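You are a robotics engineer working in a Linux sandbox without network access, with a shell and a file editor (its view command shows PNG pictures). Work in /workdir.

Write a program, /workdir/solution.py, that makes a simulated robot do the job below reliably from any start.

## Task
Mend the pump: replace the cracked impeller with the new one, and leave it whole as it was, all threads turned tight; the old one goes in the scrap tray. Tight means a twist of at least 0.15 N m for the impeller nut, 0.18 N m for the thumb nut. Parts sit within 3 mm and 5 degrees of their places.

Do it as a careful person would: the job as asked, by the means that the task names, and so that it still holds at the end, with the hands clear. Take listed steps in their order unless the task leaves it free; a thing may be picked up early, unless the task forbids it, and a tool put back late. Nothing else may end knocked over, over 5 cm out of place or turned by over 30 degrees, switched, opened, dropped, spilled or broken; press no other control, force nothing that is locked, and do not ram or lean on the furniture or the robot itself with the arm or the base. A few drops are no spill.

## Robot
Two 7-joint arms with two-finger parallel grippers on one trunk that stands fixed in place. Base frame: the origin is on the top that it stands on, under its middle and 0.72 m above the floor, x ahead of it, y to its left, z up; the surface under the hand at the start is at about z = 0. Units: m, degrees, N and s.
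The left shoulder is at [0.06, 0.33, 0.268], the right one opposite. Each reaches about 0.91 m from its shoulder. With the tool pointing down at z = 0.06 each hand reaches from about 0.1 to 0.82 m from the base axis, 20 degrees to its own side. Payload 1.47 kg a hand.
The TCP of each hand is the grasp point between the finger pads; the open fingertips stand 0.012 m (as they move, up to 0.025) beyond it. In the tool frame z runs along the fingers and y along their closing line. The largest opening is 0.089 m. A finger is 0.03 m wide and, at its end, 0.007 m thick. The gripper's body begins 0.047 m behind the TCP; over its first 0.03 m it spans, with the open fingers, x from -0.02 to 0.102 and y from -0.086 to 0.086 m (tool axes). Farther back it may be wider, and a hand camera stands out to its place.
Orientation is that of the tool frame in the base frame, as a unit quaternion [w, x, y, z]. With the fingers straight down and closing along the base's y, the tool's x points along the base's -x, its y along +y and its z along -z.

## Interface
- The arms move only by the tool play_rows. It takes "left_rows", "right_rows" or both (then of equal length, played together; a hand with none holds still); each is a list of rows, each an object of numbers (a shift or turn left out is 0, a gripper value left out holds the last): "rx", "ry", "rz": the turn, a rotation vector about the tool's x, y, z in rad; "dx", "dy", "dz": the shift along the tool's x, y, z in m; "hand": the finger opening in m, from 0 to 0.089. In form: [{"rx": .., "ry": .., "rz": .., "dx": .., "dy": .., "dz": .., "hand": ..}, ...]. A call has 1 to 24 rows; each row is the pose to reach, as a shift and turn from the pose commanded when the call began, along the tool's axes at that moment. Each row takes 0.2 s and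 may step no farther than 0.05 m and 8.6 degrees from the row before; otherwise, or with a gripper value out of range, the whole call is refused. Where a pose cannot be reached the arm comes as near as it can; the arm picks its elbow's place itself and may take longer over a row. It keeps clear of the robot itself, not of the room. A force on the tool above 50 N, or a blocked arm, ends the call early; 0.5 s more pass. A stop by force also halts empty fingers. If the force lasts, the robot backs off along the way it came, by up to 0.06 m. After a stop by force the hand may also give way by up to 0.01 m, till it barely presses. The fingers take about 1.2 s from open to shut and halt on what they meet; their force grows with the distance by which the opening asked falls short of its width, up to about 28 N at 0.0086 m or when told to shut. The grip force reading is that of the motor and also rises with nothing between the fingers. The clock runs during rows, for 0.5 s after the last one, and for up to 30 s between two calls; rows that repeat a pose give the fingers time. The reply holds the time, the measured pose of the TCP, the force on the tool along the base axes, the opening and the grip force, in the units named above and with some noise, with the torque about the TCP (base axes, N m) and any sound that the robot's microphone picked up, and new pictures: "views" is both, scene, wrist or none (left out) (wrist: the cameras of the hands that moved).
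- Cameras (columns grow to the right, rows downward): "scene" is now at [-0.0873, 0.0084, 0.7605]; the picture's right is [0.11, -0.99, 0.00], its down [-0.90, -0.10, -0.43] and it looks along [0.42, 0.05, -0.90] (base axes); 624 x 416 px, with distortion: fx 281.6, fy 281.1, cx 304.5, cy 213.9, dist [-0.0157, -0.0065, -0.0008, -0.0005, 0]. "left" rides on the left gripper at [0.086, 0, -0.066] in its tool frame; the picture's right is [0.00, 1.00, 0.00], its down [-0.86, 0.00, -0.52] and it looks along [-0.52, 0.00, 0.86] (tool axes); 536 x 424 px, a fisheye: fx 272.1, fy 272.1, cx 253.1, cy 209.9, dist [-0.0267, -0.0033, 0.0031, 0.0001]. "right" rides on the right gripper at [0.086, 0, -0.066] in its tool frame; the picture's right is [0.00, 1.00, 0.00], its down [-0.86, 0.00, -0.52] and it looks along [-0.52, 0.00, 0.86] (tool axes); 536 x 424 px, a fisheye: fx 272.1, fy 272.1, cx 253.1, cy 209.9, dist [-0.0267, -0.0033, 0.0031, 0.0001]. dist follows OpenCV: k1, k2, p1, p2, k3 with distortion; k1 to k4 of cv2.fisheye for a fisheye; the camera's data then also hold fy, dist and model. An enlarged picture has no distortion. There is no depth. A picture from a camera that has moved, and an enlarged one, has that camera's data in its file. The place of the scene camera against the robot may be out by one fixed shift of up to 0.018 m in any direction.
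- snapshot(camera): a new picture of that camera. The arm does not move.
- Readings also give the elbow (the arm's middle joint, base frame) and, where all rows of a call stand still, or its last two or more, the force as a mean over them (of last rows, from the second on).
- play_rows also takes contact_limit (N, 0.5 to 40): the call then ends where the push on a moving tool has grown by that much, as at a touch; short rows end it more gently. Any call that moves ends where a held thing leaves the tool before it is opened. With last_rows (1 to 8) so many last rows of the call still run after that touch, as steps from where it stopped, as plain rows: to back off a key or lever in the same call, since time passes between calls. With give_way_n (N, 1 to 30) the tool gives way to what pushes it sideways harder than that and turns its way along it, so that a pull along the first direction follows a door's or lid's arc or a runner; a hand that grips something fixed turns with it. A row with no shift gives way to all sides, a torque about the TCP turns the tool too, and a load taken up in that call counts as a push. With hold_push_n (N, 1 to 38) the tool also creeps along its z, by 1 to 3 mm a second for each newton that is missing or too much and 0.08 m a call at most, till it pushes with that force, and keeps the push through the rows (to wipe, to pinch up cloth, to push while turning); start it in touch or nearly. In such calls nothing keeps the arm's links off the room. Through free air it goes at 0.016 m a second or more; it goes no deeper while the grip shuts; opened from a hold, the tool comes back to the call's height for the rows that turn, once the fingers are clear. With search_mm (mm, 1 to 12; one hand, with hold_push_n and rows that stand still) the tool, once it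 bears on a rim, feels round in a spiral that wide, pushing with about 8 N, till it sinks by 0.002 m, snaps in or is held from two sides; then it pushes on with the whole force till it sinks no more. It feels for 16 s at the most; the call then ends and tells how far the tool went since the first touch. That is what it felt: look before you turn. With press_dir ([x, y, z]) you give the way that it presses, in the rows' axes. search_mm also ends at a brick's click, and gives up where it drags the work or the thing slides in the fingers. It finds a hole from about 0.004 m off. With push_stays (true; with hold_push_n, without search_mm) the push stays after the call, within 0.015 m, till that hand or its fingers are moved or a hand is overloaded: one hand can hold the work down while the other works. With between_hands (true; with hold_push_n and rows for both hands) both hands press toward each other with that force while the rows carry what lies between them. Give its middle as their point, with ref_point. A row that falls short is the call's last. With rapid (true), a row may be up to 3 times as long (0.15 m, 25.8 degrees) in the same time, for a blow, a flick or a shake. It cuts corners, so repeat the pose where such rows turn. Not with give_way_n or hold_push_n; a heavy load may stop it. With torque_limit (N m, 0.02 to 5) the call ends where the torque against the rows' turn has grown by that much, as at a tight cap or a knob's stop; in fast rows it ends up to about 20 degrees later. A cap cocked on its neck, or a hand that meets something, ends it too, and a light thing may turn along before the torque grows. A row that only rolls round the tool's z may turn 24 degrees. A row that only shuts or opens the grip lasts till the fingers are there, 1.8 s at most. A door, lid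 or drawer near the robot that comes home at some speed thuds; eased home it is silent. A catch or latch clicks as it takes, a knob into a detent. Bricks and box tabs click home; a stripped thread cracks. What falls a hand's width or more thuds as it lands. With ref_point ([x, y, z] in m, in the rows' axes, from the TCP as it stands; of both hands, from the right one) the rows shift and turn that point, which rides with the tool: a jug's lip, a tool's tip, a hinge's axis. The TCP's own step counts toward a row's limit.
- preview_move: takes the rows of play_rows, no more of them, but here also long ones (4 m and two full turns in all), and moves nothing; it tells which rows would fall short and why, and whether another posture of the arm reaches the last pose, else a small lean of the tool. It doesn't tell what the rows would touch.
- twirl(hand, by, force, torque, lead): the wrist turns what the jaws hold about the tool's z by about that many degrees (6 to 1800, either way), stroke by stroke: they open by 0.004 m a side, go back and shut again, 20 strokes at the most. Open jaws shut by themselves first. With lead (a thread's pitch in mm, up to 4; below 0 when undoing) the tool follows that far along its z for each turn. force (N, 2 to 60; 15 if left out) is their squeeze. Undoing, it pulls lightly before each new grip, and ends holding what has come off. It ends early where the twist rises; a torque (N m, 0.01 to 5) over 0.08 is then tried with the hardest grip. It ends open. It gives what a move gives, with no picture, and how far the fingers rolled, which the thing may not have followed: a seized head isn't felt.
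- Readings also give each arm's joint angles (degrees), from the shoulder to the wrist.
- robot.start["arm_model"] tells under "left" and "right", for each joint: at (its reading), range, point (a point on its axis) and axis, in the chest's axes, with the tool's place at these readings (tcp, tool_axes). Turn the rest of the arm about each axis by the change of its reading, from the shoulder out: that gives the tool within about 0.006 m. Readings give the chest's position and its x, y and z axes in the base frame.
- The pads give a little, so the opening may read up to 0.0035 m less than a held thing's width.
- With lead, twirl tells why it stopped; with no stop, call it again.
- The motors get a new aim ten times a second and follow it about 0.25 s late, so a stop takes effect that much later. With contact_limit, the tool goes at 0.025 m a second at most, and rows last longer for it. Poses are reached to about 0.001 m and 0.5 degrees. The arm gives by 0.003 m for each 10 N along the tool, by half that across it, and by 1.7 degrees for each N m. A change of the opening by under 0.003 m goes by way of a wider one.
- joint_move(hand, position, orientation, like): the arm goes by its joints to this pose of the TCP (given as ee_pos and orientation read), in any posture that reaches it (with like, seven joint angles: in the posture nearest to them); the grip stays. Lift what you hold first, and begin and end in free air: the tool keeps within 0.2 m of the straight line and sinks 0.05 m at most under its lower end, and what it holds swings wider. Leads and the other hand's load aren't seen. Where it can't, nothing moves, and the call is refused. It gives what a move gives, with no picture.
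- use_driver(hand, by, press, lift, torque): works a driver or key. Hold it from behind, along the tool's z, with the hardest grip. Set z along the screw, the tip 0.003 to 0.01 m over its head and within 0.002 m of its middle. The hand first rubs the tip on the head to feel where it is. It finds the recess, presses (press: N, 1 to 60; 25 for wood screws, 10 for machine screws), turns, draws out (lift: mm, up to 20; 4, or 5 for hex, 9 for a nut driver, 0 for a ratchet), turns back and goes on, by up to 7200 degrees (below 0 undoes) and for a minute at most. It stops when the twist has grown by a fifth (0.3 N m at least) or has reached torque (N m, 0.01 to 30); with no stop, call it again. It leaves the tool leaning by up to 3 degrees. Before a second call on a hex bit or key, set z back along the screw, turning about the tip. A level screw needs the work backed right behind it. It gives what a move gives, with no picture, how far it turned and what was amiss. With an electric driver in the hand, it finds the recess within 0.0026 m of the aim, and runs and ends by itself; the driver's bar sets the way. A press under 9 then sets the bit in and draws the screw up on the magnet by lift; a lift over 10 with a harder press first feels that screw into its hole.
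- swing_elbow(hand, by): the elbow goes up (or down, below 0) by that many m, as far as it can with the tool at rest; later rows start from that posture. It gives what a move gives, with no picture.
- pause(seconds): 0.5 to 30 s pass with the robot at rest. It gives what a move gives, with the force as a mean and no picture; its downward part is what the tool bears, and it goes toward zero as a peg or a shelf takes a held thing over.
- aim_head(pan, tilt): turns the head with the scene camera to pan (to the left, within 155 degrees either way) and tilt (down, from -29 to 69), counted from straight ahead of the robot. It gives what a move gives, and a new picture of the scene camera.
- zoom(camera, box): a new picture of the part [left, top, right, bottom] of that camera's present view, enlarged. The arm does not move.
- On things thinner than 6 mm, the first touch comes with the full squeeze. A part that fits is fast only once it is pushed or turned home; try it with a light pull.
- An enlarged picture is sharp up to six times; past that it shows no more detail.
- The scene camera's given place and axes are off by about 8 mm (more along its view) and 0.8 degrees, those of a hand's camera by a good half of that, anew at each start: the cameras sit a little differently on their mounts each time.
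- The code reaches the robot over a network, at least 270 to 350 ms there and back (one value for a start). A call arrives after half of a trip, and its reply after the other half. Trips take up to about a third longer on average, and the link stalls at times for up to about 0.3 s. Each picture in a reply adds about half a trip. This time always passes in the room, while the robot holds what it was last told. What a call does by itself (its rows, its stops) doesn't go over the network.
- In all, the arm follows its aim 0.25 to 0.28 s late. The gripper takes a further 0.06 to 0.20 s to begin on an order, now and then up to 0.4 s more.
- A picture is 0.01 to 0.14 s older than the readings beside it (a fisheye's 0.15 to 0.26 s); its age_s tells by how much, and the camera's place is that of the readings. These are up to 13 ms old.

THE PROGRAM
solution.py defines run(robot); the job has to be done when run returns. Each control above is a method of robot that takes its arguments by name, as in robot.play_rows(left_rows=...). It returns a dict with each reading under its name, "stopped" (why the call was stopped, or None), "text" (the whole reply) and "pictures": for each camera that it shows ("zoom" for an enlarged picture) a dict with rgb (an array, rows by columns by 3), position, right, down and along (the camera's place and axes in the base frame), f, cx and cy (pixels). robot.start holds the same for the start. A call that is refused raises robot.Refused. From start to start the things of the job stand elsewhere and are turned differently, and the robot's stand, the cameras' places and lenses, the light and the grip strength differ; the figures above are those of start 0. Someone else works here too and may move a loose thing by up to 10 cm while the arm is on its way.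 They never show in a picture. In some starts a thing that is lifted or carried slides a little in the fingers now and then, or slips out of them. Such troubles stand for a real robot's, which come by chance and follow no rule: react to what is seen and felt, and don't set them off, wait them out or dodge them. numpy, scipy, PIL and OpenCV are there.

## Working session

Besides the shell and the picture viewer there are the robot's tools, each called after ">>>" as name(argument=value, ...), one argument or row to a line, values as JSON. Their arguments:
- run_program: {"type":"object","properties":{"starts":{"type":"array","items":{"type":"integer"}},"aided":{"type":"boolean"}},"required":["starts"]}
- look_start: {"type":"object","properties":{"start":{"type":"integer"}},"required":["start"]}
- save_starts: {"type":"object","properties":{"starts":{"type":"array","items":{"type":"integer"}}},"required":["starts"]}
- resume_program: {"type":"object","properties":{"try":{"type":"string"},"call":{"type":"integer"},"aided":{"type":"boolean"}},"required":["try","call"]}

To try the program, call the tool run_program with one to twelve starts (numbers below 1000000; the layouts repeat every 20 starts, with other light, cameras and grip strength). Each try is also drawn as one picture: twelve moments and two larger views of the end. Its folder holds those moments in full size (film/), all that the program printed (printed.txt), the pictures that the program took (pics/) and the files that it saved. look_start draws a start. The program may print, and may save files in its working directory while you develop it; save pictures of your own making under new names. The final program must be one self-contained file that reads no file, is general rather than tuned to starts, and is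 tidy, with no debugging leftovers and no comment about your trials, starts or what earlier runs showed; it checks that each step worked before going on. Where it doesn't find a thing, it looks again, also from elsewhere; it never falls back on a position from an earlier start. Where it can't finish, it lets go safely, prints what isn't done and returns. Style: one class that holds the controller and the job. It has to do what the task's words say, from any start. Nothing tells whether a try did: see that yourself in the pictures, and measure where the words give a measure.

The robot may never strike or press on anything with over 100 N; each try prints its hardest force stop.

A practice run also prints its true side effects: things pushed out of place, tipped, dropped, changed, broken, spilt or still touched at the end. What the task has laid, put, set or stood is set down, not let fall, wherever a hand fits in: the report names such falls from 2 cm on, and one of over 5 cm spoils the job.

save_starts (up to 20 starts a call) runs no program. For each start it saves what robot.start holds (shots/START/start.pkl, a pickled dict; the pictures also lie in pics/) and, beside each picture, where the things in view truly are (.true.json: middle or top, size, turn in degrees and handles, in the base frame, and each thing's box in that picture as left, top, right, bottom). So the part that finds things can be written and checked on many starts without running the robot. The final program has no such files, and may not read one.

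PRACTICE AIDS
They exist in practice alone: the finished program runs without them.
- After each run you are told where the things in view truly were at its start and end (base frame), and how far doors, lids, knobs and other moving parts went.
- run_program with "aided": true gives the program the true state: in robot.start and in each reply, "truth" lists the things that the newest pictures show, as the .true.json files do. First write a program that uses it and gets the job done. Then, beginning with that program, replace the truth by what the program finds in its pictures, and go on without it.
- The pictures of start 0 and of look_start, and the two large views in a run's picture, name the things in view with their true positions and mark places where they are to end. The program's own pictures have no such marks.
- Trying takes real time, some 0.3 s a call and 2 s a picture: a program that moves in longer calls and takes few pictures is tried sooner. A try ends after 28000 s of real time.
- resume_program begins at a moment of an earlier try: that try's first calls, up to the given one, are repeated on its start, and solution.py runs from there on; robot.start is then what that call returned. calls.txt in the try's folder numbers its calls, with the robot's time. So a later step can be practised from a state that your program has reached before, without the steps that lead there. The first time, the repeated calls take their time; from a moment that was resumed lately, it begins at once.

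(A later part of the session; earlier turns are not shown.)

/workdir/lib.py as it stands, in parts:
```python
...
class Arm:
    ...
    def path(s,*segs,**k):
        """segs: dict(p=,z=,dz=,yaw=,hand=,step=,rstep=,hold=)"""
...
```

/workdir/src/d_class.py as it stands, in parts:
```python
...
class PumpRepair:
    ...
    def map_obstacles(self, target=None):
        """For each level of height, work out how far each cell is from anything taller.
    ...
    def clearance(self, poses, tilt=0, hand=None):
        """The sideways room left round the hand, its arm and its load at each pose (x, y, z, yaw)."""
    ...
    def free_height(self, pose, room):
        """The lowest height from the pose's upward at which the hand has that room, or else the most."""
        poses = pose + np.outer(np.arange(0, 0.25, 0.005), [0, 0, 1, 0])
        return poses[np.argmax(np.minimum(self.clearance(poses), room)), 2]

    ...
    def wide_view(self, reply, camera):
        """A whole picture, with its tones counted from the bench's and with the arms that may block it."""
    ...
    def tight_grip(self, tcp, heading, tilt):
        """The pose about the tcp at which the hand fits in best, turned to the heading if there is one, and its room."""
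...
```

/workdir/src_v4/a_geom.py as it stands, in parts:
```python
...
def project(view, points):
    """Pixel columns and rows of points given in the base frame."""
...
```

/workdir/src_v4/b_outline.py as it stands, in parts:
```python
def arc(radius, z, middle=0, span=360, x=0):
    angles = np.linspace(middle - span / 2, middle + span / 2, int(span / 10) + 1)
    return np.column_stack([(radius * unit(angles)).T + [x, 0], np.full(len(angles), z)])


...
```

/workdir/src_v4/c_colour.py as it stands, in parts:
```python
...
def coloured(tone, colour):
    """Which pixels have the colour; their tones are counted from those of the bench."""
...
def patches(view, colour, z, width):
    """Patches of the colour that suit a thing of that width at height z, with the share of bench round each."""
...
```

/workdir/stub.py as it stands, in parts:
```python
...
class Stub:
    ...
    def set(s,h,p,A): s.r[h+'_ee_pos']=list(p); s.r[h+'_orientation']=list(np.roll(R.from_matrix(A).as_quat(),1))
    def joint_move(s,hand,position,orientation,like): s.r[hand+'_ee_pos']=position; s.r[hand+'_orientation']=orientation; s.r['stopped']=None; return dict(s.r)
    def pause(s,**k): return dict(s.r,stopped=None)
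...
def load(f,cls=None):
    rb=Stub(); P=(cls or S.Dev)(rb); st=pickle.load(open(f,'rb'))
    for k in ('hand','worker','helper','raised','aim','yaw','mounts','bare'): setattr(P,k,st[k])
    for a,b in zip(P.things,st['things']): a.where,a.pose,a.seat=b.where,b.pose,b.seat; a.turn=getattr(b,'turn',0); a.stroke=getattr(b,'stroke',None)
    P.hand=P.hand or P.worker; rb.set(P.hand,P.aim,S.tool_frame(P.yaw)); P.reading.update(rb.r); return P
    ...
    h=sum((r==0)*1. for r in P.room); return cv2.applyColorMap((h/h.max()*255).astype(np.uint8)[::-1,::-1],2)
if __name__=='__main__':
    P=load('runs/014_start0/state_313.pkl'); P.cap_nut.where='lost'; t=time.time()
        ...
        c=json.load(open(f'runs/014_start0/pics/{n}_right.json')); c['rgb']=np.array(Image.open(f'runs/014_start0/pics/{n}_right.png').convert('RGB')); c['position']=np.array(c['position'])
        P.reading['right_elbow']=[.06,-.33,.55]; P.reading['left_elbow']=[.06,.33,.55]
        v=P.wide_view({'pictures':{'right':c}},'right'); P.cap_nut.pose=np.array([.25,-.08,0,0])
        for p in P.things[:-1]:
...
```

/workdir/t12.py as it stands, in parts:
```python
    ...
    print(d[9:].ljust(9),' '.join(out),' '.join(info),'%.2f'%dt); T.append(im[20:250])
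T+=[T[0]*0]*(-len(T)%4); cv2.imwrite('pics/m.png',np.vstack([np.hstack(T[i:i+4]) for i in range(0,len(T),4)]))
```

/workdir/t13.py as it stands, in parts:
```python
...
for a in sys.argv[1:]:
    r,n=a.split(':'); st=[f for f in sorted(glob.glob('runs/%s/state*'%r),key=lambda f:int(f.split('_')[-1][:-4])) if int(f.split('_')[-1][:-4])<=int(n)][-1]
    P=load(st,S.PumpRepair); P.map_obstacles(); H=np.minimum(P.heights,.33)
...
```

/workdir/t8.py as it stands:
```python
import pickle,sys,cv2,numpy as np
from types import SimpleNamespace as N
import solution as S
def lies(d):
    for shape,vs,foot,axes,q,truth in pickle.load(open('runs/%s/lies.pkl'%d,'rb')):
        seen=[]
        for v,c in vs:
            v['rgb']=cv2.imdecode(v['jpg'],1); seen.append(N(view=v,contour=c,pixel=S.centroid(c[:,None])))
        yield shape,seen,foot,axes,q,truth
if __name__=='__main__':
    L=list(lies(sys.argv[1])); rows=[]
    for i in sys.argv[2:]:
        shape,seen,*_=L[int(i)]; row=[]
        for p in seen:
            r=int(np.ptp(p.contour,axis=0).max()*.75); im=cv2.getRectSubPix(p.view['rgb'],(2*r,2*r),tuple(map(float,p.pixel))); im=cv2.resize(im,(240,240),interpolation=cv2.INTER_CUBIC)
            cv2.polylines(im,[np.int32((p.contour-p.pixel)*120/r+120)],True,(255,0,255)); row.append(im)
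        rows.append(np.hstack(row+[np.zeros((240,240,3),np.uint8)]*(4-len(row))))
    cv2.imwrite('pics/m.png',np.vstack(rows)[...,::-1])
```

View /workdir/pics/m1.png

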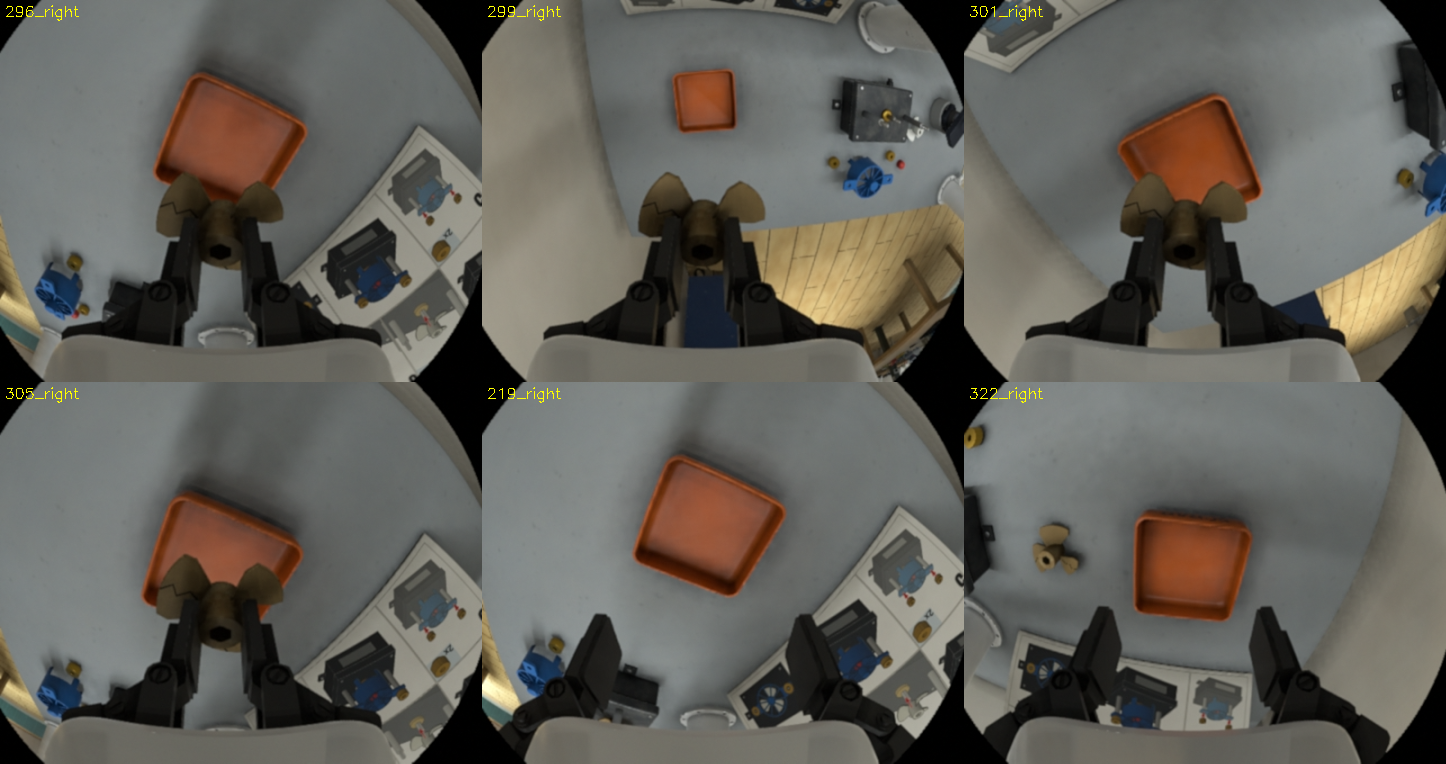

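View /workdir/pics/m2.png

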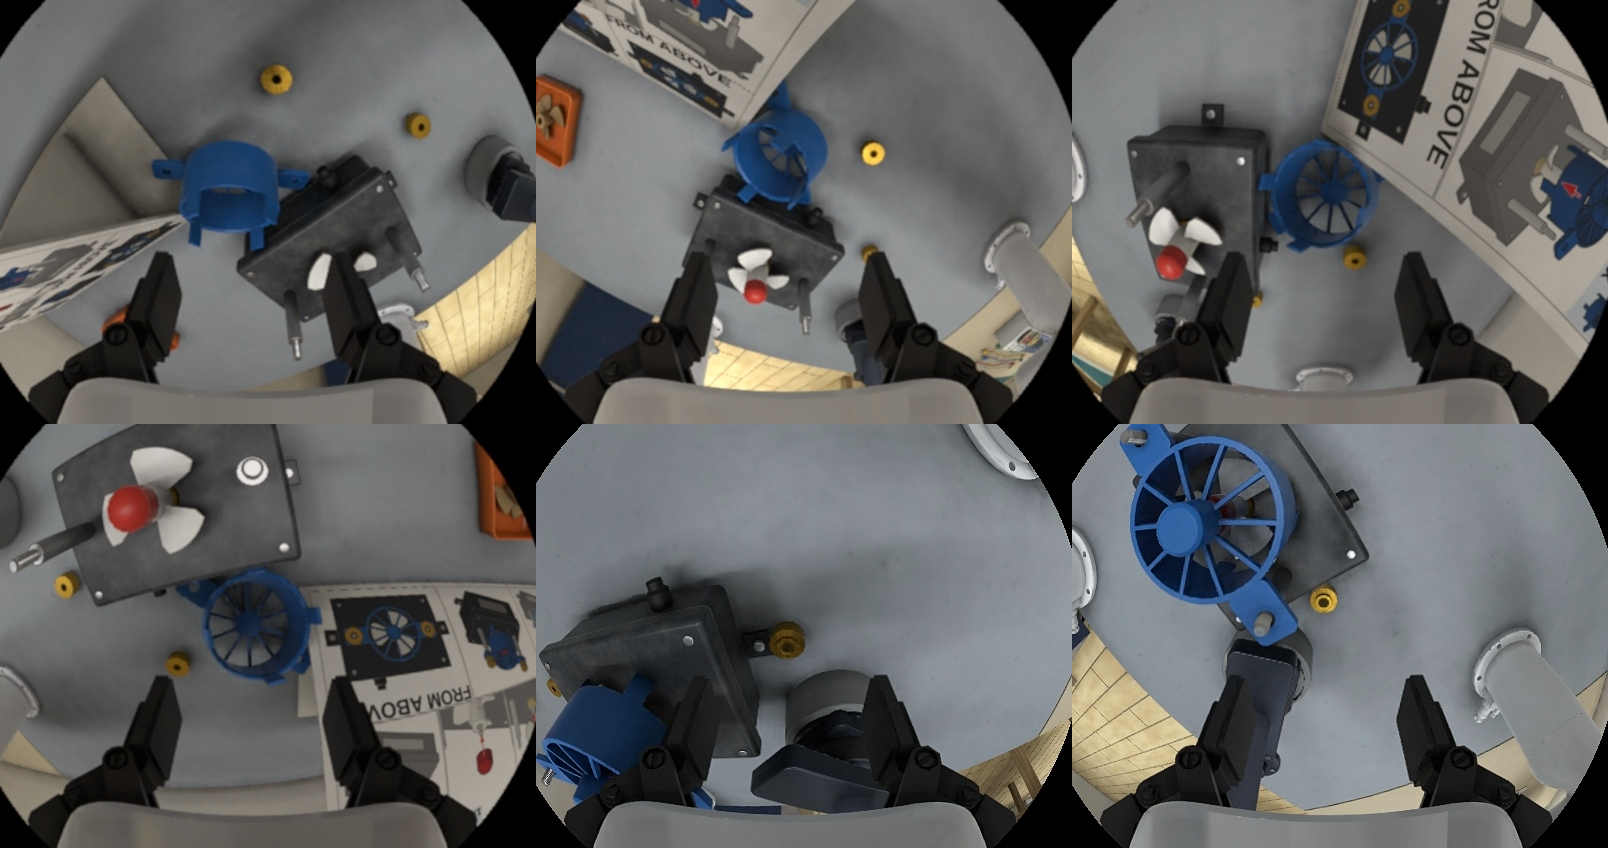

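```bash
cd /workdir && sed -n 296,312p runs/019_start114/calls.txt | tr '\n' ';'; echo; cat > t17.py <<'EOF'
from stub import *
import glob,json
from PIL import Image
np.set_printoptions(precision=3,suppress=True,linewidth=200)
def last(r): return sorted(glob.glob('runs/%s/state*'%r),key=lambda f:int(f.split('_')[-1][:-4]))[-1]
def pic(r,n):
    c=json.load(open(f'runs/{r}/pics/{n}.json')); c['rgb']=np.array(Image.open(f'runs/{r}/pics/{n}.png').convert('RGB')); c['position']=np.array(c['position']); return c
def wide(P,r,n):
    cam=n.split('_')[1]; P.reading['right_elbow']=[.06,-.33,.55]; P.reading['left_elbow']=[.06,.33,.55]
    return P.wide_view({'pictures':{cam:pic(r,n)}},cam)
if __name__=='__main__':
    P=load(last('019_start114'),S.PumpRepair); n=P.thumb_nuts[0]; P.map_obstacles(n)
    for h in ('right','left'):
        P.hand=h
        for t in (0,-18,-28):
            P.map_obstacles(n); pose,room=P.tight_grip(np.array([.088,-.042,.028]),None,t); P.map_obstacles(); g=pose+[0,0,.048,0]; g[2]=P.free_height(g,.008); print(h,t,pose,room,g[2],P.clearance(g))
    P=load(last('019_start115'),S.PumpRepair); P.map_obstacles(); T=[]
    for k in ('296','301','305','219'):
        v=wide(P,'019_start115',k+'_right'); print(k,[p.place for p in S.patches(v,'orange',.025,.135)],v['tone'][150,255],v['tone'][215,205]); T.append(S.coloured(v['tone'],'orange')*255)
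    cv2.imwrite('pics/m.png',np.hstack(T).astype(np.uint8)[::2,::2])
EOF
python3 t17.py; python3 - <<'EOF'
import re,glob,collections,numpy as np
D=collections.defaultdict(list)
for f in glob.glob('runs/01[5679]_*/log.txt'):
    step=''; inh=False
    for l in open(f):
        if l.startswith('STEP'): step=l.split()[1]
        m=re.match(r'\s+FIT \d+ (.*?) at \[(.*?)\] d \[(.*?)\] \[(.*?)\] q (\S+)',l)
        if m:
            at,d,a=[np.array(m.group(i).split(),float) for i in (2,3,4)]; q=float(m.group(5))
            if q>.45 and step!='measure': D[m.group(1),'hand' if inh else 'bench' if at[2]<40 else step].append((d[2],q,np.hypot(*a[1:]),np.hypot(*d[:2])))
        inh='TRUE in hand' in l
for k,v in sorted(D.items()):
    v=np.array(v); print(k,len(v),'dz',np.percentile(v[:,0],[0,5,50,95,100]).round(1),'q',np.percentile(v[:,1],[0,50]).round(2),'lean',np.percentile(v[:,2],[50,95,100]).round(1),'dxy',np.percentile(v[:,3],[50,100]).round(1))
EOF
```

```text
296 700.1 s snapshot;297 701.8 s play_rows;298 704.7 s joint_move;299 706.0 s joint_move;300 707.3 s joint_move;301 707.6 s snapshot;302 709.6 s joint_move;303 712.1 s joint_move;304 712.5 s snapshot;305 716.4 s joint_move;306 719.3 s joint_move;307 722.3 s joint_move;308 724.0 s play_rows;309 724.7 s snapshot;310 728.0 s joint_move;311 731.0 s joint_move;312 734.5 s joint_move;
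right 0 [  0.09   -0.051   0.034 -77.553] -0.01201550528407097 0.122 [0.01]
right -18 [  0.086  -0.046   0.028 249.447] -0.0060000004991889 0.106 [-0.002]
right -28 [  0.086  -0.046   0.034 249.447] -0.0060000004991889 0.10200000000000001 [-0.002]
left 0 [   0.085   -0.051    0.028 -106.696] -0.012046502977609633 0.106 [0.002]
left -18 [   0.087   -0.046    0.028 -103.696] -0.0020154998451471333 0.106 [0.001]
left -28 [   0.086   -0.051    0.028 -103.696] -0.0010000003352761272 0.106 [0.004]
296 [] [-0.226  0.567 -0.32 ] [-0.795  0.176 -0.351]
301 [array([ 0.47 , -0.492,  0.025])] [-0.545  0.741 -0.696] [-0.574  0.19  -0.367]
305 [array([ 0.495, -0.484,  0.025])] [-0.435  0.547 -0.344] [-0.834  0.185 -0.361]
219 [array([ 0.478, -0.48 ,  0.025])] [-0.168  0.568 -0.324] [-0.111  0.114  0.01 ]
('cap nut', 'bench') 87 dz [-2.1 -1.1  0.3  1.3  2. ] q [0.61 0.78] lean [2.9 3.6 3.9] dxy [0.8 4.6]
('cap nut', 'fit') 38 dz [-0.4  0.1  1.   2.3  2.3] q [0.81 0.91] lean [1.9 2.3 2.4] dxy [0.3 1.1]
('cap nut', 'hand') 40 dz [-1.1 -0.4  0.6  2.   3. ] q [0.71 0.81] lean [4.5 5.  5.5] dxy [1.  3.6]
('cap nut', 'take') 54 dz [0.1 1.2 2.2 3.3 3.6] q [0.7  0.85] lean [1.4 1.9 2.1] dxy [0.6 1.2]
('guard', 'bench') 92 dz [-0.3 -0.   0.9  1.5  1.7] q [0.62 0.75] lean [1.2 1.6 1.7] dxy [1.5 8. ]
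('guard', 'fit') 39 dz [-0.6 -0.1  0.5  1.   1.2] q [0.53 0.59] lean [0.8 1.4 1.7] dxy [1.3 2.8]
('guard', 'hand') 42 dz [-3.6 -1.6 -0.2  1.1  1.2] q [0.57 0.65] lean [0.5 1.1 1.2] dxy [0.9 2.4]
('guard', 'take') 42 dz [-0.6  0.   0.8  1.3  1.5] q [0.52 0.57] lean [1.1 1.6 1.8] dxy [1.  1.9]
('impeller', 'bench') 279 dz [-9.2 -5.5 -0.3  1.3  9.6] q [0.71 0.88] lean [0.7 1.2 1.6] dxy [ 1.3 18.1]
('impeller', 'fit') 39 dz [-0.2 -0.1  0.6  1.6  2.2] q [0.75 0.83] lean [0.5 0.9 1. ] dxy [0.4 1.1]
('impeller', 'hand') 40 dz [-1.4 -1.3  0.3  1.8  2.3] q [0.49 0.61] lean [1.1 2.6 2.9] dxy [1.4 3.6]
('impeller', 'see') 23 dz [-1.5 -1.2 -0.3  0.3  0.3] q [0.77 0.84] lean [0.6 0.8 0.9] dxy [0.7 1.3]
('impeller', 'take') 18 dz [-1.4 -1.1 -0.4  0.1  0.3] q [0.82 0.84] lean [0.6 0.7 0.9] dxy [0.8 1.4]
('thumb nut', 'bench') 186 dz [-2.  -1.2 -0.   0.8  1.5] q [0.72 0.93] lean [0.8 1.6 1.9] dxy [0.6 5.4]
('thumb nut', 'fit') 71 dz [-0.7 -0.4  0.3  1.   1.4] q [0.86 0.92] lean [1.1 1.8 1.8] dxy [0.6 1.2]
('thumb nut', 'hand') 83 dz [-2.1 -1.5  0.   1.1  1.9] q [0.78 0.87] lean [0.6 1.1 1.4] dxy [1. 3.]
('thumb nut', 'take') 84 dz [-0.8 -0.5  0.5  1.3  1.7] q [0.86 0.9 ] lean [1.6 2.  2.1] dxy [0.6 1.5]
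```

View /workdir/start0/pics/000_scene.png

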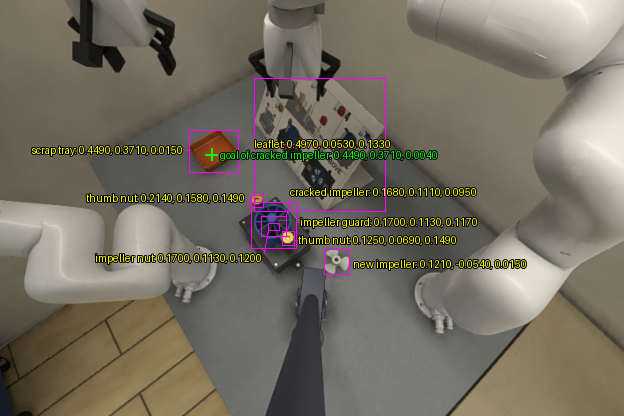

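```bash
cd /workdir && python3 - <<'EOF'
import sys; sys.path.insert(0,'.')
from t8 import *
L=list(lies('019_start111')); out=[]
for i in (3,6):
    shape,seen,foot,axes,q,truth=L[i]; print([t for n,t in truth.items() if 'guard' in n])
    for p in seen:
        r=85; im=cv2.getRectSubPix(p.view['rgb'],(2*r,2*r),tuple(map(float,p.pixel))); im=cv2.resize(im,(340,340),interpolation=cv2.INTER_CUBIC); im=(255*(im/255)**.6).astype(np.uint8)
        if i==6:
            for z,c in ((0,(255,0,0)),(20,(255,255,0)),(67,(0,255,0))):
                px=S.project(p.view,S.arc(45,z)/1000@axes.T+foot); cv2.polylines(im,[np.int32((px-p.pixel)*2+170)],True,c)
        out.append(im)
cv2.imwrite('pics/m.png',np.vstack([np.hstack(out[:5]),np.hstack(out[5:])])[...,::-1])
EOF
```

```text
[{'name': 'impeller guard', 'centre': [0.354, 0.053, 0.043], 'size': [0.155, 0.09, 0.087], 'yaw': 177.0, 'tilt': 149, 'foot_top_z': [-0.024, 0.109]}]
[{'name': 'impeller guard', 'centre': [0.355, 0.054, 0.043], 'size': [0.155, 0.09, 0.087], 'yaw': 177.0, 'tilt': 149, 'foot_top_z': [-0.024, 0.11]}]
```

View /workdir/pics/m.png

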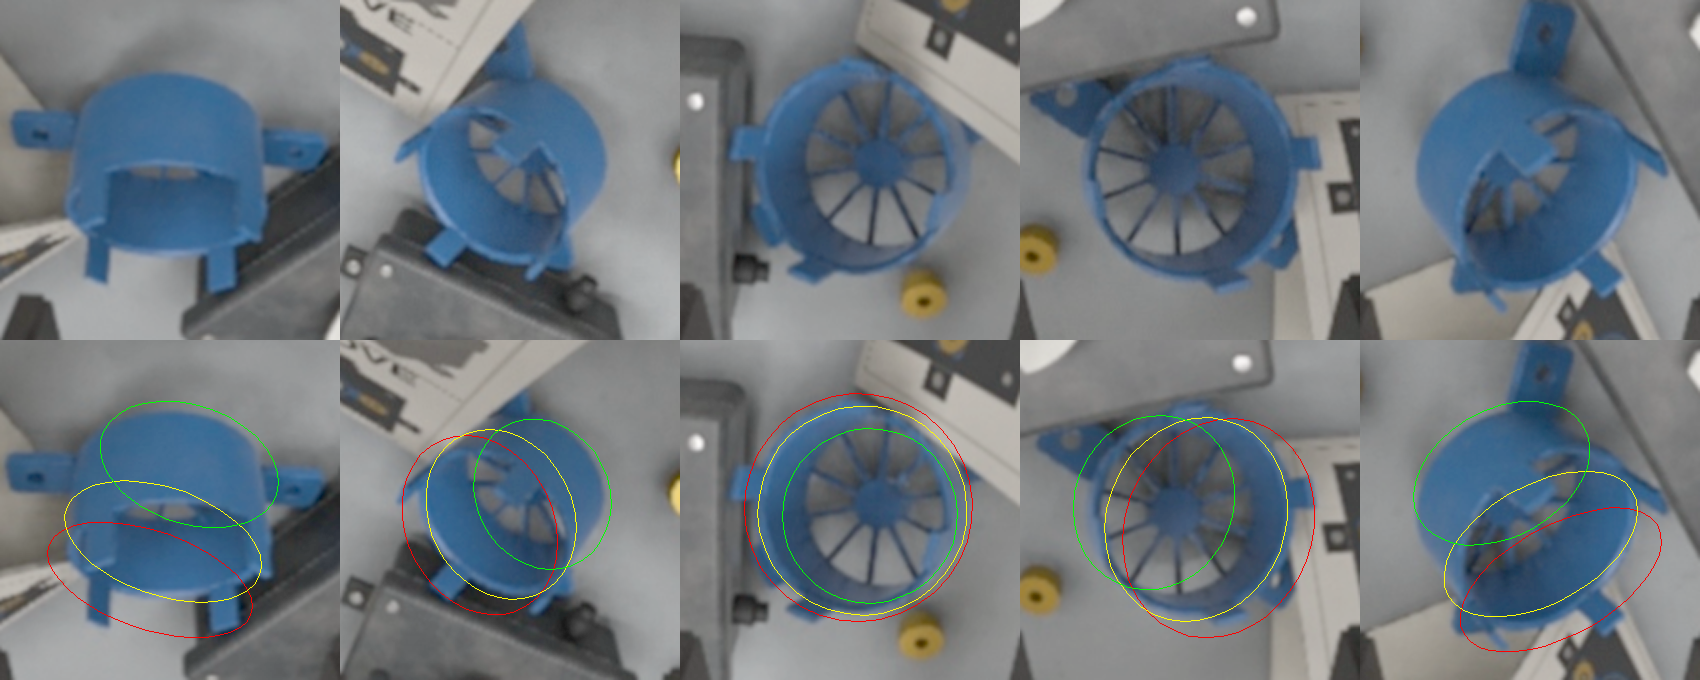

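```bash
cd /workdir && wc -l src/*.py && cat src/_head.py src/a_geom.py src/b_outline.py
```

```text
   55 src/_dev.py
   36 src/_exp1.py
   58 src/_head.py
   67 src/a_geom.py
  179 src/b_outline.py
   80 src/c_colour.py
 1055 src/d_class.py
 1530 total
"""Mend the pump: swap its cracked impeller for the new one and put the old one in the scrap tray."""
import itertools
import re
from types import SimpleNamespace

import cv2
import numpy as np
from scipy.optimize import least_squares, minimize
from scipy.spatial.transform import Rotation

# The robot. Lengths are in m and angles in degrees.
BASES = {"left": np.array([0.06, 0.33]), "right": np.array([0.06, -0.33])}
SHOULDER_Z, WRIST_ABOVE, WRIST_BEHIND = 0.268, 0.2465, 0.076
LINKS, LINK_BENDS = np.array([0.2977, 0.3512]), np.array([10.16, -12.75])
REACH = (0.212, 0.7)
WRIST_RANGE, WRIST_LIMIT = 150, 165
# Tilts of the hand that stand a fallen part up, and the one that leans it away from something close behind it.
TILTS, LEAN_AWAY = (70, 60, 50), -18
OPEN, WIDE, WIDEST = 0.045, 0.07, 0.089
CAMERA_PLACE = np.array([0.086, 0, -0.066])
CAMERA_AXES = np.array([[0, 1, 0], [-0.856, 0, -0.517], [-0.517, 0, 0.856]])
# Upright cylinders that hold the hand and the forearm: x, y, height of the underside over the TCP, radius.
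HAND_DISCS = [(0, side * y, z, radius) for side in (1, -1)
              for y, z, radius in ((0.02, -0.025, 0.016), (0.035, 0.015, 0.02), (0.055, 0.047, 0.026))]
HAND_DISCS += [(0.005, 0, 0.047, 0.026), (0.05, 0, 0.047, 0.022), (0.086, 0, 0.047, 0.025),
               (0, 0, 0.077, 0.045), (0, 0, 0.12, 0.065)]
ARM_DISCS = np.array([(-0.076, 0.05, 0.19, 0.055), (-0.076, -0.05, 0.19, 0.055), (-0.16, 0, 0.25, 0.07)])
# The same for a hand that tilts and goes down to the bench, with the distance back along the tool for x.
TILTED_DISCS = [(-0.01, 0, -0.1, 0.035), (0.048, 0.025, -0.116, 0.032), (0.048, -0.025, -0.116, 0.032),
                (0.106, 0, -0.116, 0.045), (0.17, 0, -0.118, 0.048), (0.223, 0, -0.118, 0.05), (0.266, 0, -0.12, 0.05),
                (0.255, 0, -0.077, 0.07), (0.234, 0.065, -0.04, 0.055), (0.234, -0.065, -0.04, 0.055)]

# The parts: finger gap on it, TCP's depth over its foot, height, height of the face that places it,
# radius of its footprint and of all of it, width of its coloured patch, rise of its foot as it first
# meets its shaft or stud, the least share of its outline that a picture has to show, its symmetry,
# and the turn from one square grip on it to the next (0 where it is round).
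SHAPES = {
    "thumb nut": dict(width=0.027, depth=0.027, height=0.019, face=0.019, radius=0.015, extent=0.018,
                      patch=0.031, entry=0.008, match=0.5, period=1, grips=0),
    "cap nut": dict(width=0.024, depth=0.028, height=0.021, face=0.012, radius=0.014, extent=0.016,
                    patch=0.026, entry=0.007, match=0.5, period=1, grips=0),
    "impeller": dict(width=0.023, depth=0.044, height=0.03, face=0.03, radius=0.038, extent=0.04,
                     patch=0.07, entry=0.04, match=0.4, period=120, grips=60),
    "guard": dict(width=0.024, depth=0.094, height=0.087, face=0.067, radius=0.048, extent=0.075,
                  patch=0.115, entry=0.023, match=0.35, period=180, grips=180),
    "tray": dict(depth=0.11, height=0.03, radius=0.08, extent=0.085, patch=0.135, period=90, grips=0),
}
PUMP_TOP, STUD_OFFSET, STUD_NUT_TOP, TRAY_FLOOR = 0.073, 0.063, 0.159, 0.004
MOST_TURNS, SEATED_TWIST, MOST_TWIST = 13, 0.08, 0.4
AT_REST = ("pump", "bench", "unsure")
TRIES = 12

# The map of the bench, and the heights taken for a narrow and a wide unseen patch and for what is beyond the rim.
CELL = 0.005
GRID = np.stack(np.meshgrid(np.arange(-0.4, 1, CELL), np.arange(-0.95, 0.95, CELL), [0], indexing="ij"), -1)[:, :, 0]
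LOW, TALL, WALL = 0.04, 0.28, 9.0
# Close round the arms' bases and behind them, there is no wall beyond the rim.
NO_WALL = (GRID[..., 0] < 0.15) | (np.linalg.norm(np.abs(GRID[..., :2]) - BASES["left"], axis=-1) < 0.2)
def wrap(angle, period=360):
    """The angle brought to within half a period of zero."""
    return (angle + period / 2) % period - period / 2


def unit(heading):
    return np.array([np.cos(np.radians(heading)), np.sin(np.radians(heading))])


def heading_of(vector):
    return float(np.degrees(np.arctan2(vector[1], vector[0])))


def turned(rotation_vector):
    return Rotation.from_rotvec(rotation_vector, degrees=True).as_matrix()


def project(view, points):
    """Pixel columns and rows of points given in the base frame."""
    x, y, z = np.moveaxis((np.asarray(points) - view["position"]) @ view["axes"], -1, 0)
    z = np.maximum(z, 1e-3)
    a, b = x / z, y / z
    k = view.get("dist")
    if view.get("model") == "fisheye":
        r = np.hypot(a, b) + 1e-12
        t = np.arctan(r)
        scale = t * (1 + k[0] * t**2 + k[1] * t**4 + k[2] * t**6 + k[3] * t**8) / r
        a, b = a * scale, b * scale
    elif k is not None:
        a, b = np.clip(a, -1.6, 1.6), np.clip(b, -1.2, 1.2)
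        r2 = a * a + b * b
        scale = 1 + k[0] * r2 + k[1] * r2**2 + k[4] * r2**3
        a, b = (a * scale + 2 * k[2] * a * b + k[3] * (r2 + 2 * a * a),
                b * scale + 2 * k[3] * a * b + k[2] * (r2 + 2 * b * b))
    return np.stack([view["cx"] + view["f"] * a, view["cy"] + view["fy"] * b], -1)


def rays_through(view, pixels):
    pixels = np.asarray(pixels, float)
    lens = np.array([[view["f"], 0, view["cx"]], [0, view["fy"], view["cy"]], [0, 0, 1]])
    undistort = cv2.fisheye.undistortPoints if view.get("model") == "fisheye" else cv2.undistortPoints
    flat = undistort(pixels.reshape(-1, 1, 2), lens, np.array(view.get("dist", [0] * 5), float))
    return flat.reshape(pixels.shape) @ view["axes"][:, :2].T + view["axes"][:, 2]


def on_plane(view, pixels, z):
    """Where the rays through pixels meet the level plane at height z."""
    rays = rays_through(view, pixels)
    return view["position"] + rays * (z - view["position"][2]) / np.minimum(rays[..., 2:], -1e-3)


def meeting_point(views, pixels):
    """The point nearest to the rays through one pixel of each view."""
    across = [np.eye(3) - np.outer(ray, ray) / (ray @ ray) for ray in map(rays_through, views, pixels)]
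    return np.linalg.solve(sum(across), sum(matrix @ view["position"] for matrix, view in zip(across, views)))


def sample(image, pixels):
    """Picture values at an array of pixels; zero outside the picture."""
    grid = pixels.reshape(-1, pixels.shape[-2], 2).astype(np.float32)
    return cv2.remap(image, grid, None, cv2.INTER_LINEAR).reshape(pixels.shape[:-1] + image.shape[2:])


def centroid(shape):
    """The middle of a polygon, or of what is drawn on a canvas."""
    moments = cv2.moments(shape)
    return np.array([moments["m10"], moments["m01"]]) / max(moments["m00"], 1e-12)
def arc(radius, z, middle=0, span=360, x=0):
    angles = np.linspace(middle - span / 2, middle + span / 2, int(span / 10) + 1)
    return np.column_stack([(radius * unit(angles)).T + [x, 0], np.full(len(angles), z)])


def chain(corners, pieces):
    return [np.linspace(a, b, pieces + 3)[1:-1] for a, b in zip(corners[:-1], corners[1:])]


def lathed(profile):
    """Points of a convex turned shape, given as (radius, z) pairs."""
    return np.concatenate([arc(radius, z) for radius, z in profile])


def blades():
    """For each blade of an impeller, its two sides and its rim."""
    t = np.linspace(-1, 1, 9)
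    edges = [*chain([[12, 8.9, 16], [25, 17.9, 15.4]], 5), *chain([[12, -8.9, 3], [25, -17.9, 3.6]], 5),
             np.column_stack([36.2 - 3.2 * t * t, 15 * t, 9.5 + 4.1 * t])]
    return [[edge @ turned([0, 0, angle]) for edge in edges] for angle in (0, 120, 240)]


def solid(shape):
    """A part as convex pieces, in mm in its own frame."""
    if shape == "thumb nut":
        return [lathed([(13.8, 5.5), (13.8, 19)]), lathed([(8, 0), (8, 6)])]
    if shape == "cap nut":
        return [lathed([(12.5, 0), (12.5, 12), (9.8, 17), (6.6, 19.5), (3, 21)])]
    if shape == "tray":
        return [np.array(list(itertools.product((-58, 58), (-58, 58), (0, 30))))]
    if shape == "impeller":
        return [lathed([(11.7, 0), (11.7, 30)])] + [np.vstack([*edges, [0, 0, 9.5]]) for edges in blades()]
    return [lathed([(45, 0), (45, 67)]), lathed([(12, 67), (12, 87)]),
            np.array(list(itertools.product((-77, 77), (-13, 13), (63, 67))))]


def silhouette(points, eye):
    """The contour of a convex piece, seen from an eye above it."""
    shadow = (points[:, :2] - eye[:2]) / (eye[2] - points[:, 2:])
    order = cv2.convexHull(shadow.astype(np.float32), returnPoints=False)[:, 0]
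    return points[np.r_[order, order[0]]]


def outline(shape, eye):
    """Edges of a part seen from the eye, in mm in its own frame: the round ones, and those that show its turn."""
    front = heading_of(eye)
    if shape == "thumb nut":
        return [silhouette(solid(shape)[0], eye), arc(13.8, 19, front, 160), arc(4.5, 19)], []
    if shape == "cap nut":
        return [silhouette(solid(shape)[0], eye), arc(11.6, 12, front, 140)], []
    if shape == "impeller":
        bore = chain([[*(6.2 * unit(a)), 30] for a in range(0, 361, 60)], 6)
        return [arc(11.7, 30), arc(5.7, 30)], sum(blades(), bore)
    ears = [arc(5, 67, x=63), *chain([[48, 13, 67], [73, 13, 67]], 8), *chain([[48, -13, 67], [73, -13, 67]], 8),
            *chain([[77, -9, 67], [77, 9, 67]], 6)]
    return [arc(45, 67), arc(41, 67), arc(11, 86.5)], ears + [line * [-1, 1, 1] for line in ears]


def placed(pose, points):
    """Points of a part in the base frame; a pose is x, y, z, turn and the leans about x and y."""
    return points @ (turned([pose[4], pose[5], 0]) @ turned([0, 0, pose[3]])).T + pose[:3]


def edge_pieces(lines):
    return np.concatenate([np.stack([line[:-1], line[1:]], 1) for line in lines]) / 1000


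def edge_pixels(view, pieces):
    """Middles and normals of edge pieces in the picture."""
    ends = project(view, pieces)
    along = ends[..., 1, :] - ends[..., 0, :]
    along /= np.linalg.norm(along, axis=-1, keepdims=True) + 1e-9
    return ends.mean(-2), along[..., ::-1] * [1, -1]


def contrast(image, pixels, normals, width):
    """How much the colour changes across each pixel along its normal."""
    a, b = sample(image, pixels + width * normals), sample(image, pixels - width * normals)
    inside = (np.abs(pixels / image.shape[1::-1] - 0.5) < 0.5 - (width + 2) / image.shape[0]).all(-1)
    return np.linalg.norm(a - b, axis=-1) * inside


def fit_outline(view, shape, guess, reach, sweep):
    """Lay a part's outline on the edges of a close picture.

    The place is sought within reach of the guess and the turn within sweep of it. Returns the
    pose and the share of the outline that lies on an edge.
    """
    pose = np.array([*guess, 0, 0], float)
    mm = view["f"] / max((pose[:3] - view["position"]) @ view["axes"][:, 2], 0.05) / 1000
    tones = np.log(view["rgb"].astype(np.float32) + 25)

    def edges():
        eye = (view["position"] - pose[:3]) @ (placed(pose, np.eye(3)) - pose[:3]).T
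        return outline(shape, eye * 1000)

    soft = cv2.GaussianBlur(tones, (0, 0), max(0.35 * mm, 1))

    def best(candidates):
        pixels, normals = edge_pixels(view, candidates)
        return np.argmax(np.tanh(contrast(soft, pixels, normals, max(0.6 * mm, 1.5)) / 0.4).mean(-1))

    steps = np.arange(-reach, reach + 1e-4, 0.001)
    shifts = np.array([[x, y, 0] for x in steps for y in steps])
    round_edges, marks = edges()
    pose[:3] += shifts[best(placed(pose, edge_pieces(round_edges)) + shifts[:, None, None])]
    if marks:
        turns = np.arange(-sweep, sweep + 0.5)
        pose[3] += turns[best(np.array([placed(pose + [0, 0, 0, t, 0, 0], edge_pieces(marks)) for t in turns]))]

    sharp = cv2.GaussianBlur(tones, (0, 0), max(0.1 * mm, 0.8))
    scale = np.array([0.001, 0.001, 0.001, bool(marks), 1, 1])
    for window in (1.5, 1.0, 0.7, 0.7):
        round_edges, marks = edges()
        pieces = edge_pieces(round_edges[:1 if shape == "impeller" else None] + marks)
        pixels, normals = edge_pixels(view, placed(pose, pieces))
        offsets = np.linspace(-1, 1, 31) * max(window * mm, 3)
        strength = contrast(sharp, pixels[:, None] + offsets[:, None] * normals[:, None], normals[:, None],
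                            max(0.15 * mm, 1))
        peak = strength.argmax(1)
        weight = np.tanh(strength.max(1) / 0.3) * (peak > 0) * (peak < 30)
        found = pixels + offsets[peak, None] * normals

        def misses(change):
            moved = project(view, placed(pose + change * scale, pieces)).mean(1)
            return ((moved - found) * normals).sum(1) / mm

        change = least_squares(lambda c: np.r_[weight * misses(c), 0.02 * c], np.zeros(6),
                               loss="soft_l1", f_scale=0.1).x
        on_edge = (np.abs(misses(change)) < max(0.35, 1.2 / mm)) & (weight > 0.25)
        pose = pose + change * scale
    return pose, on_edge.mean()


def fit_solid(seen, shape, floors):
    """How a part lies, from its coloured patch in several views and the heights of what it may rest on.

    Returns the middle of its foot, its axes, and how well that fits.
    """
    centre = np.array([0, 0, SHAPES[shape]["height"] / 2])
    pieces = [piece / 1000 - centre for piece in solid(shape)]
    views = [patch.view for patch in seen]
    place = meeting_point(views, [patch.pixel for patch in seen])
    scales = [40 / np.ptp(patch.contour, axis=0).max() for patch in seen]

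    def drawn(polygons, middle, scale):
        canvas = np.zeros((64, 64), np.uint8)
        for polygon in polygons:
            corners = np.rint(16 * ((polygon - middle) * scale + 32)).astype(np.int32)
            cv2.fillPoly(canvas, [corners], 255, cv2.LINE_AA, 4)
        return canvas

    masks = [drawn([patch.contour], patch.pixel, scale) for patch, scale in zip(seen, scales)]

    def compare(angles):
        axes = Rotation.from_euler("ZYZ", angles, degrees=True).as_matrix()
        overlaps, pixels = [], []
        for patch, scale, mask in zip(seen, scales, masks):
            hulls = [cv2.convexHull(project(patch.view, piece @ axes.T + place).astype(np.float32)) for piece in pieces]
            rough = drawn(hulls, patch.pixel, scale)
            shift = (centroid(rough) - 32) / scale
            model = drawn(hulls, patch.pixel + shift, scale * np.sqrt(mask.sum() / (rough.sum() + 1)).clip(0.88, 1.05))
            overlaps.append(np.minimum(model, mask).sum() / np.maximum(model, mask).sum())
            pixels.append(project(patch.view, place) - shift)
        middle = meeting_point(views, pixels)
        hovering = np.abs(middle[2] + (np.vstack(pieces) @ axes[2]).min() - np.array(floors)).min()
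        unlikely = 0.05 * min(hovering / 0.005, 1)**2 + 0.02 * min(abs(wrap(angles[1], 90)) / 20, 1)
        return middle - axes @ centre, axes, np.mean(overlaps) - unlikely, overlaps

    def misfit(angles):
        return -compare(angles)[2]

    starts = [min(itertools.product(range(0, 360, 20), [lean], range(0, SHAPES[shape]["period"], 20)), key=misfit)
              for lean in np.linspace(0, 180, 9)]
    fits = [minimize(misfit, start, method="Nelder-Mead",
                     options=dict(initial_simplex=start + 10 * np.eye(4, 3), xatol=0.5, maxfev=80)) for start in starts]
    foot, axes, score, overlaps = compare(min(fits, key=lambda fit: fit.fun).x)
    unhidden = [patch for patch, overlap in zip(seen, overlaps) if overlap > min(*overlaps, 0.84)]
    return fit_solid(unhidden, shape, floors) if 2 <= len(unhidden) < len(seen) else (foot, axes, score)
```

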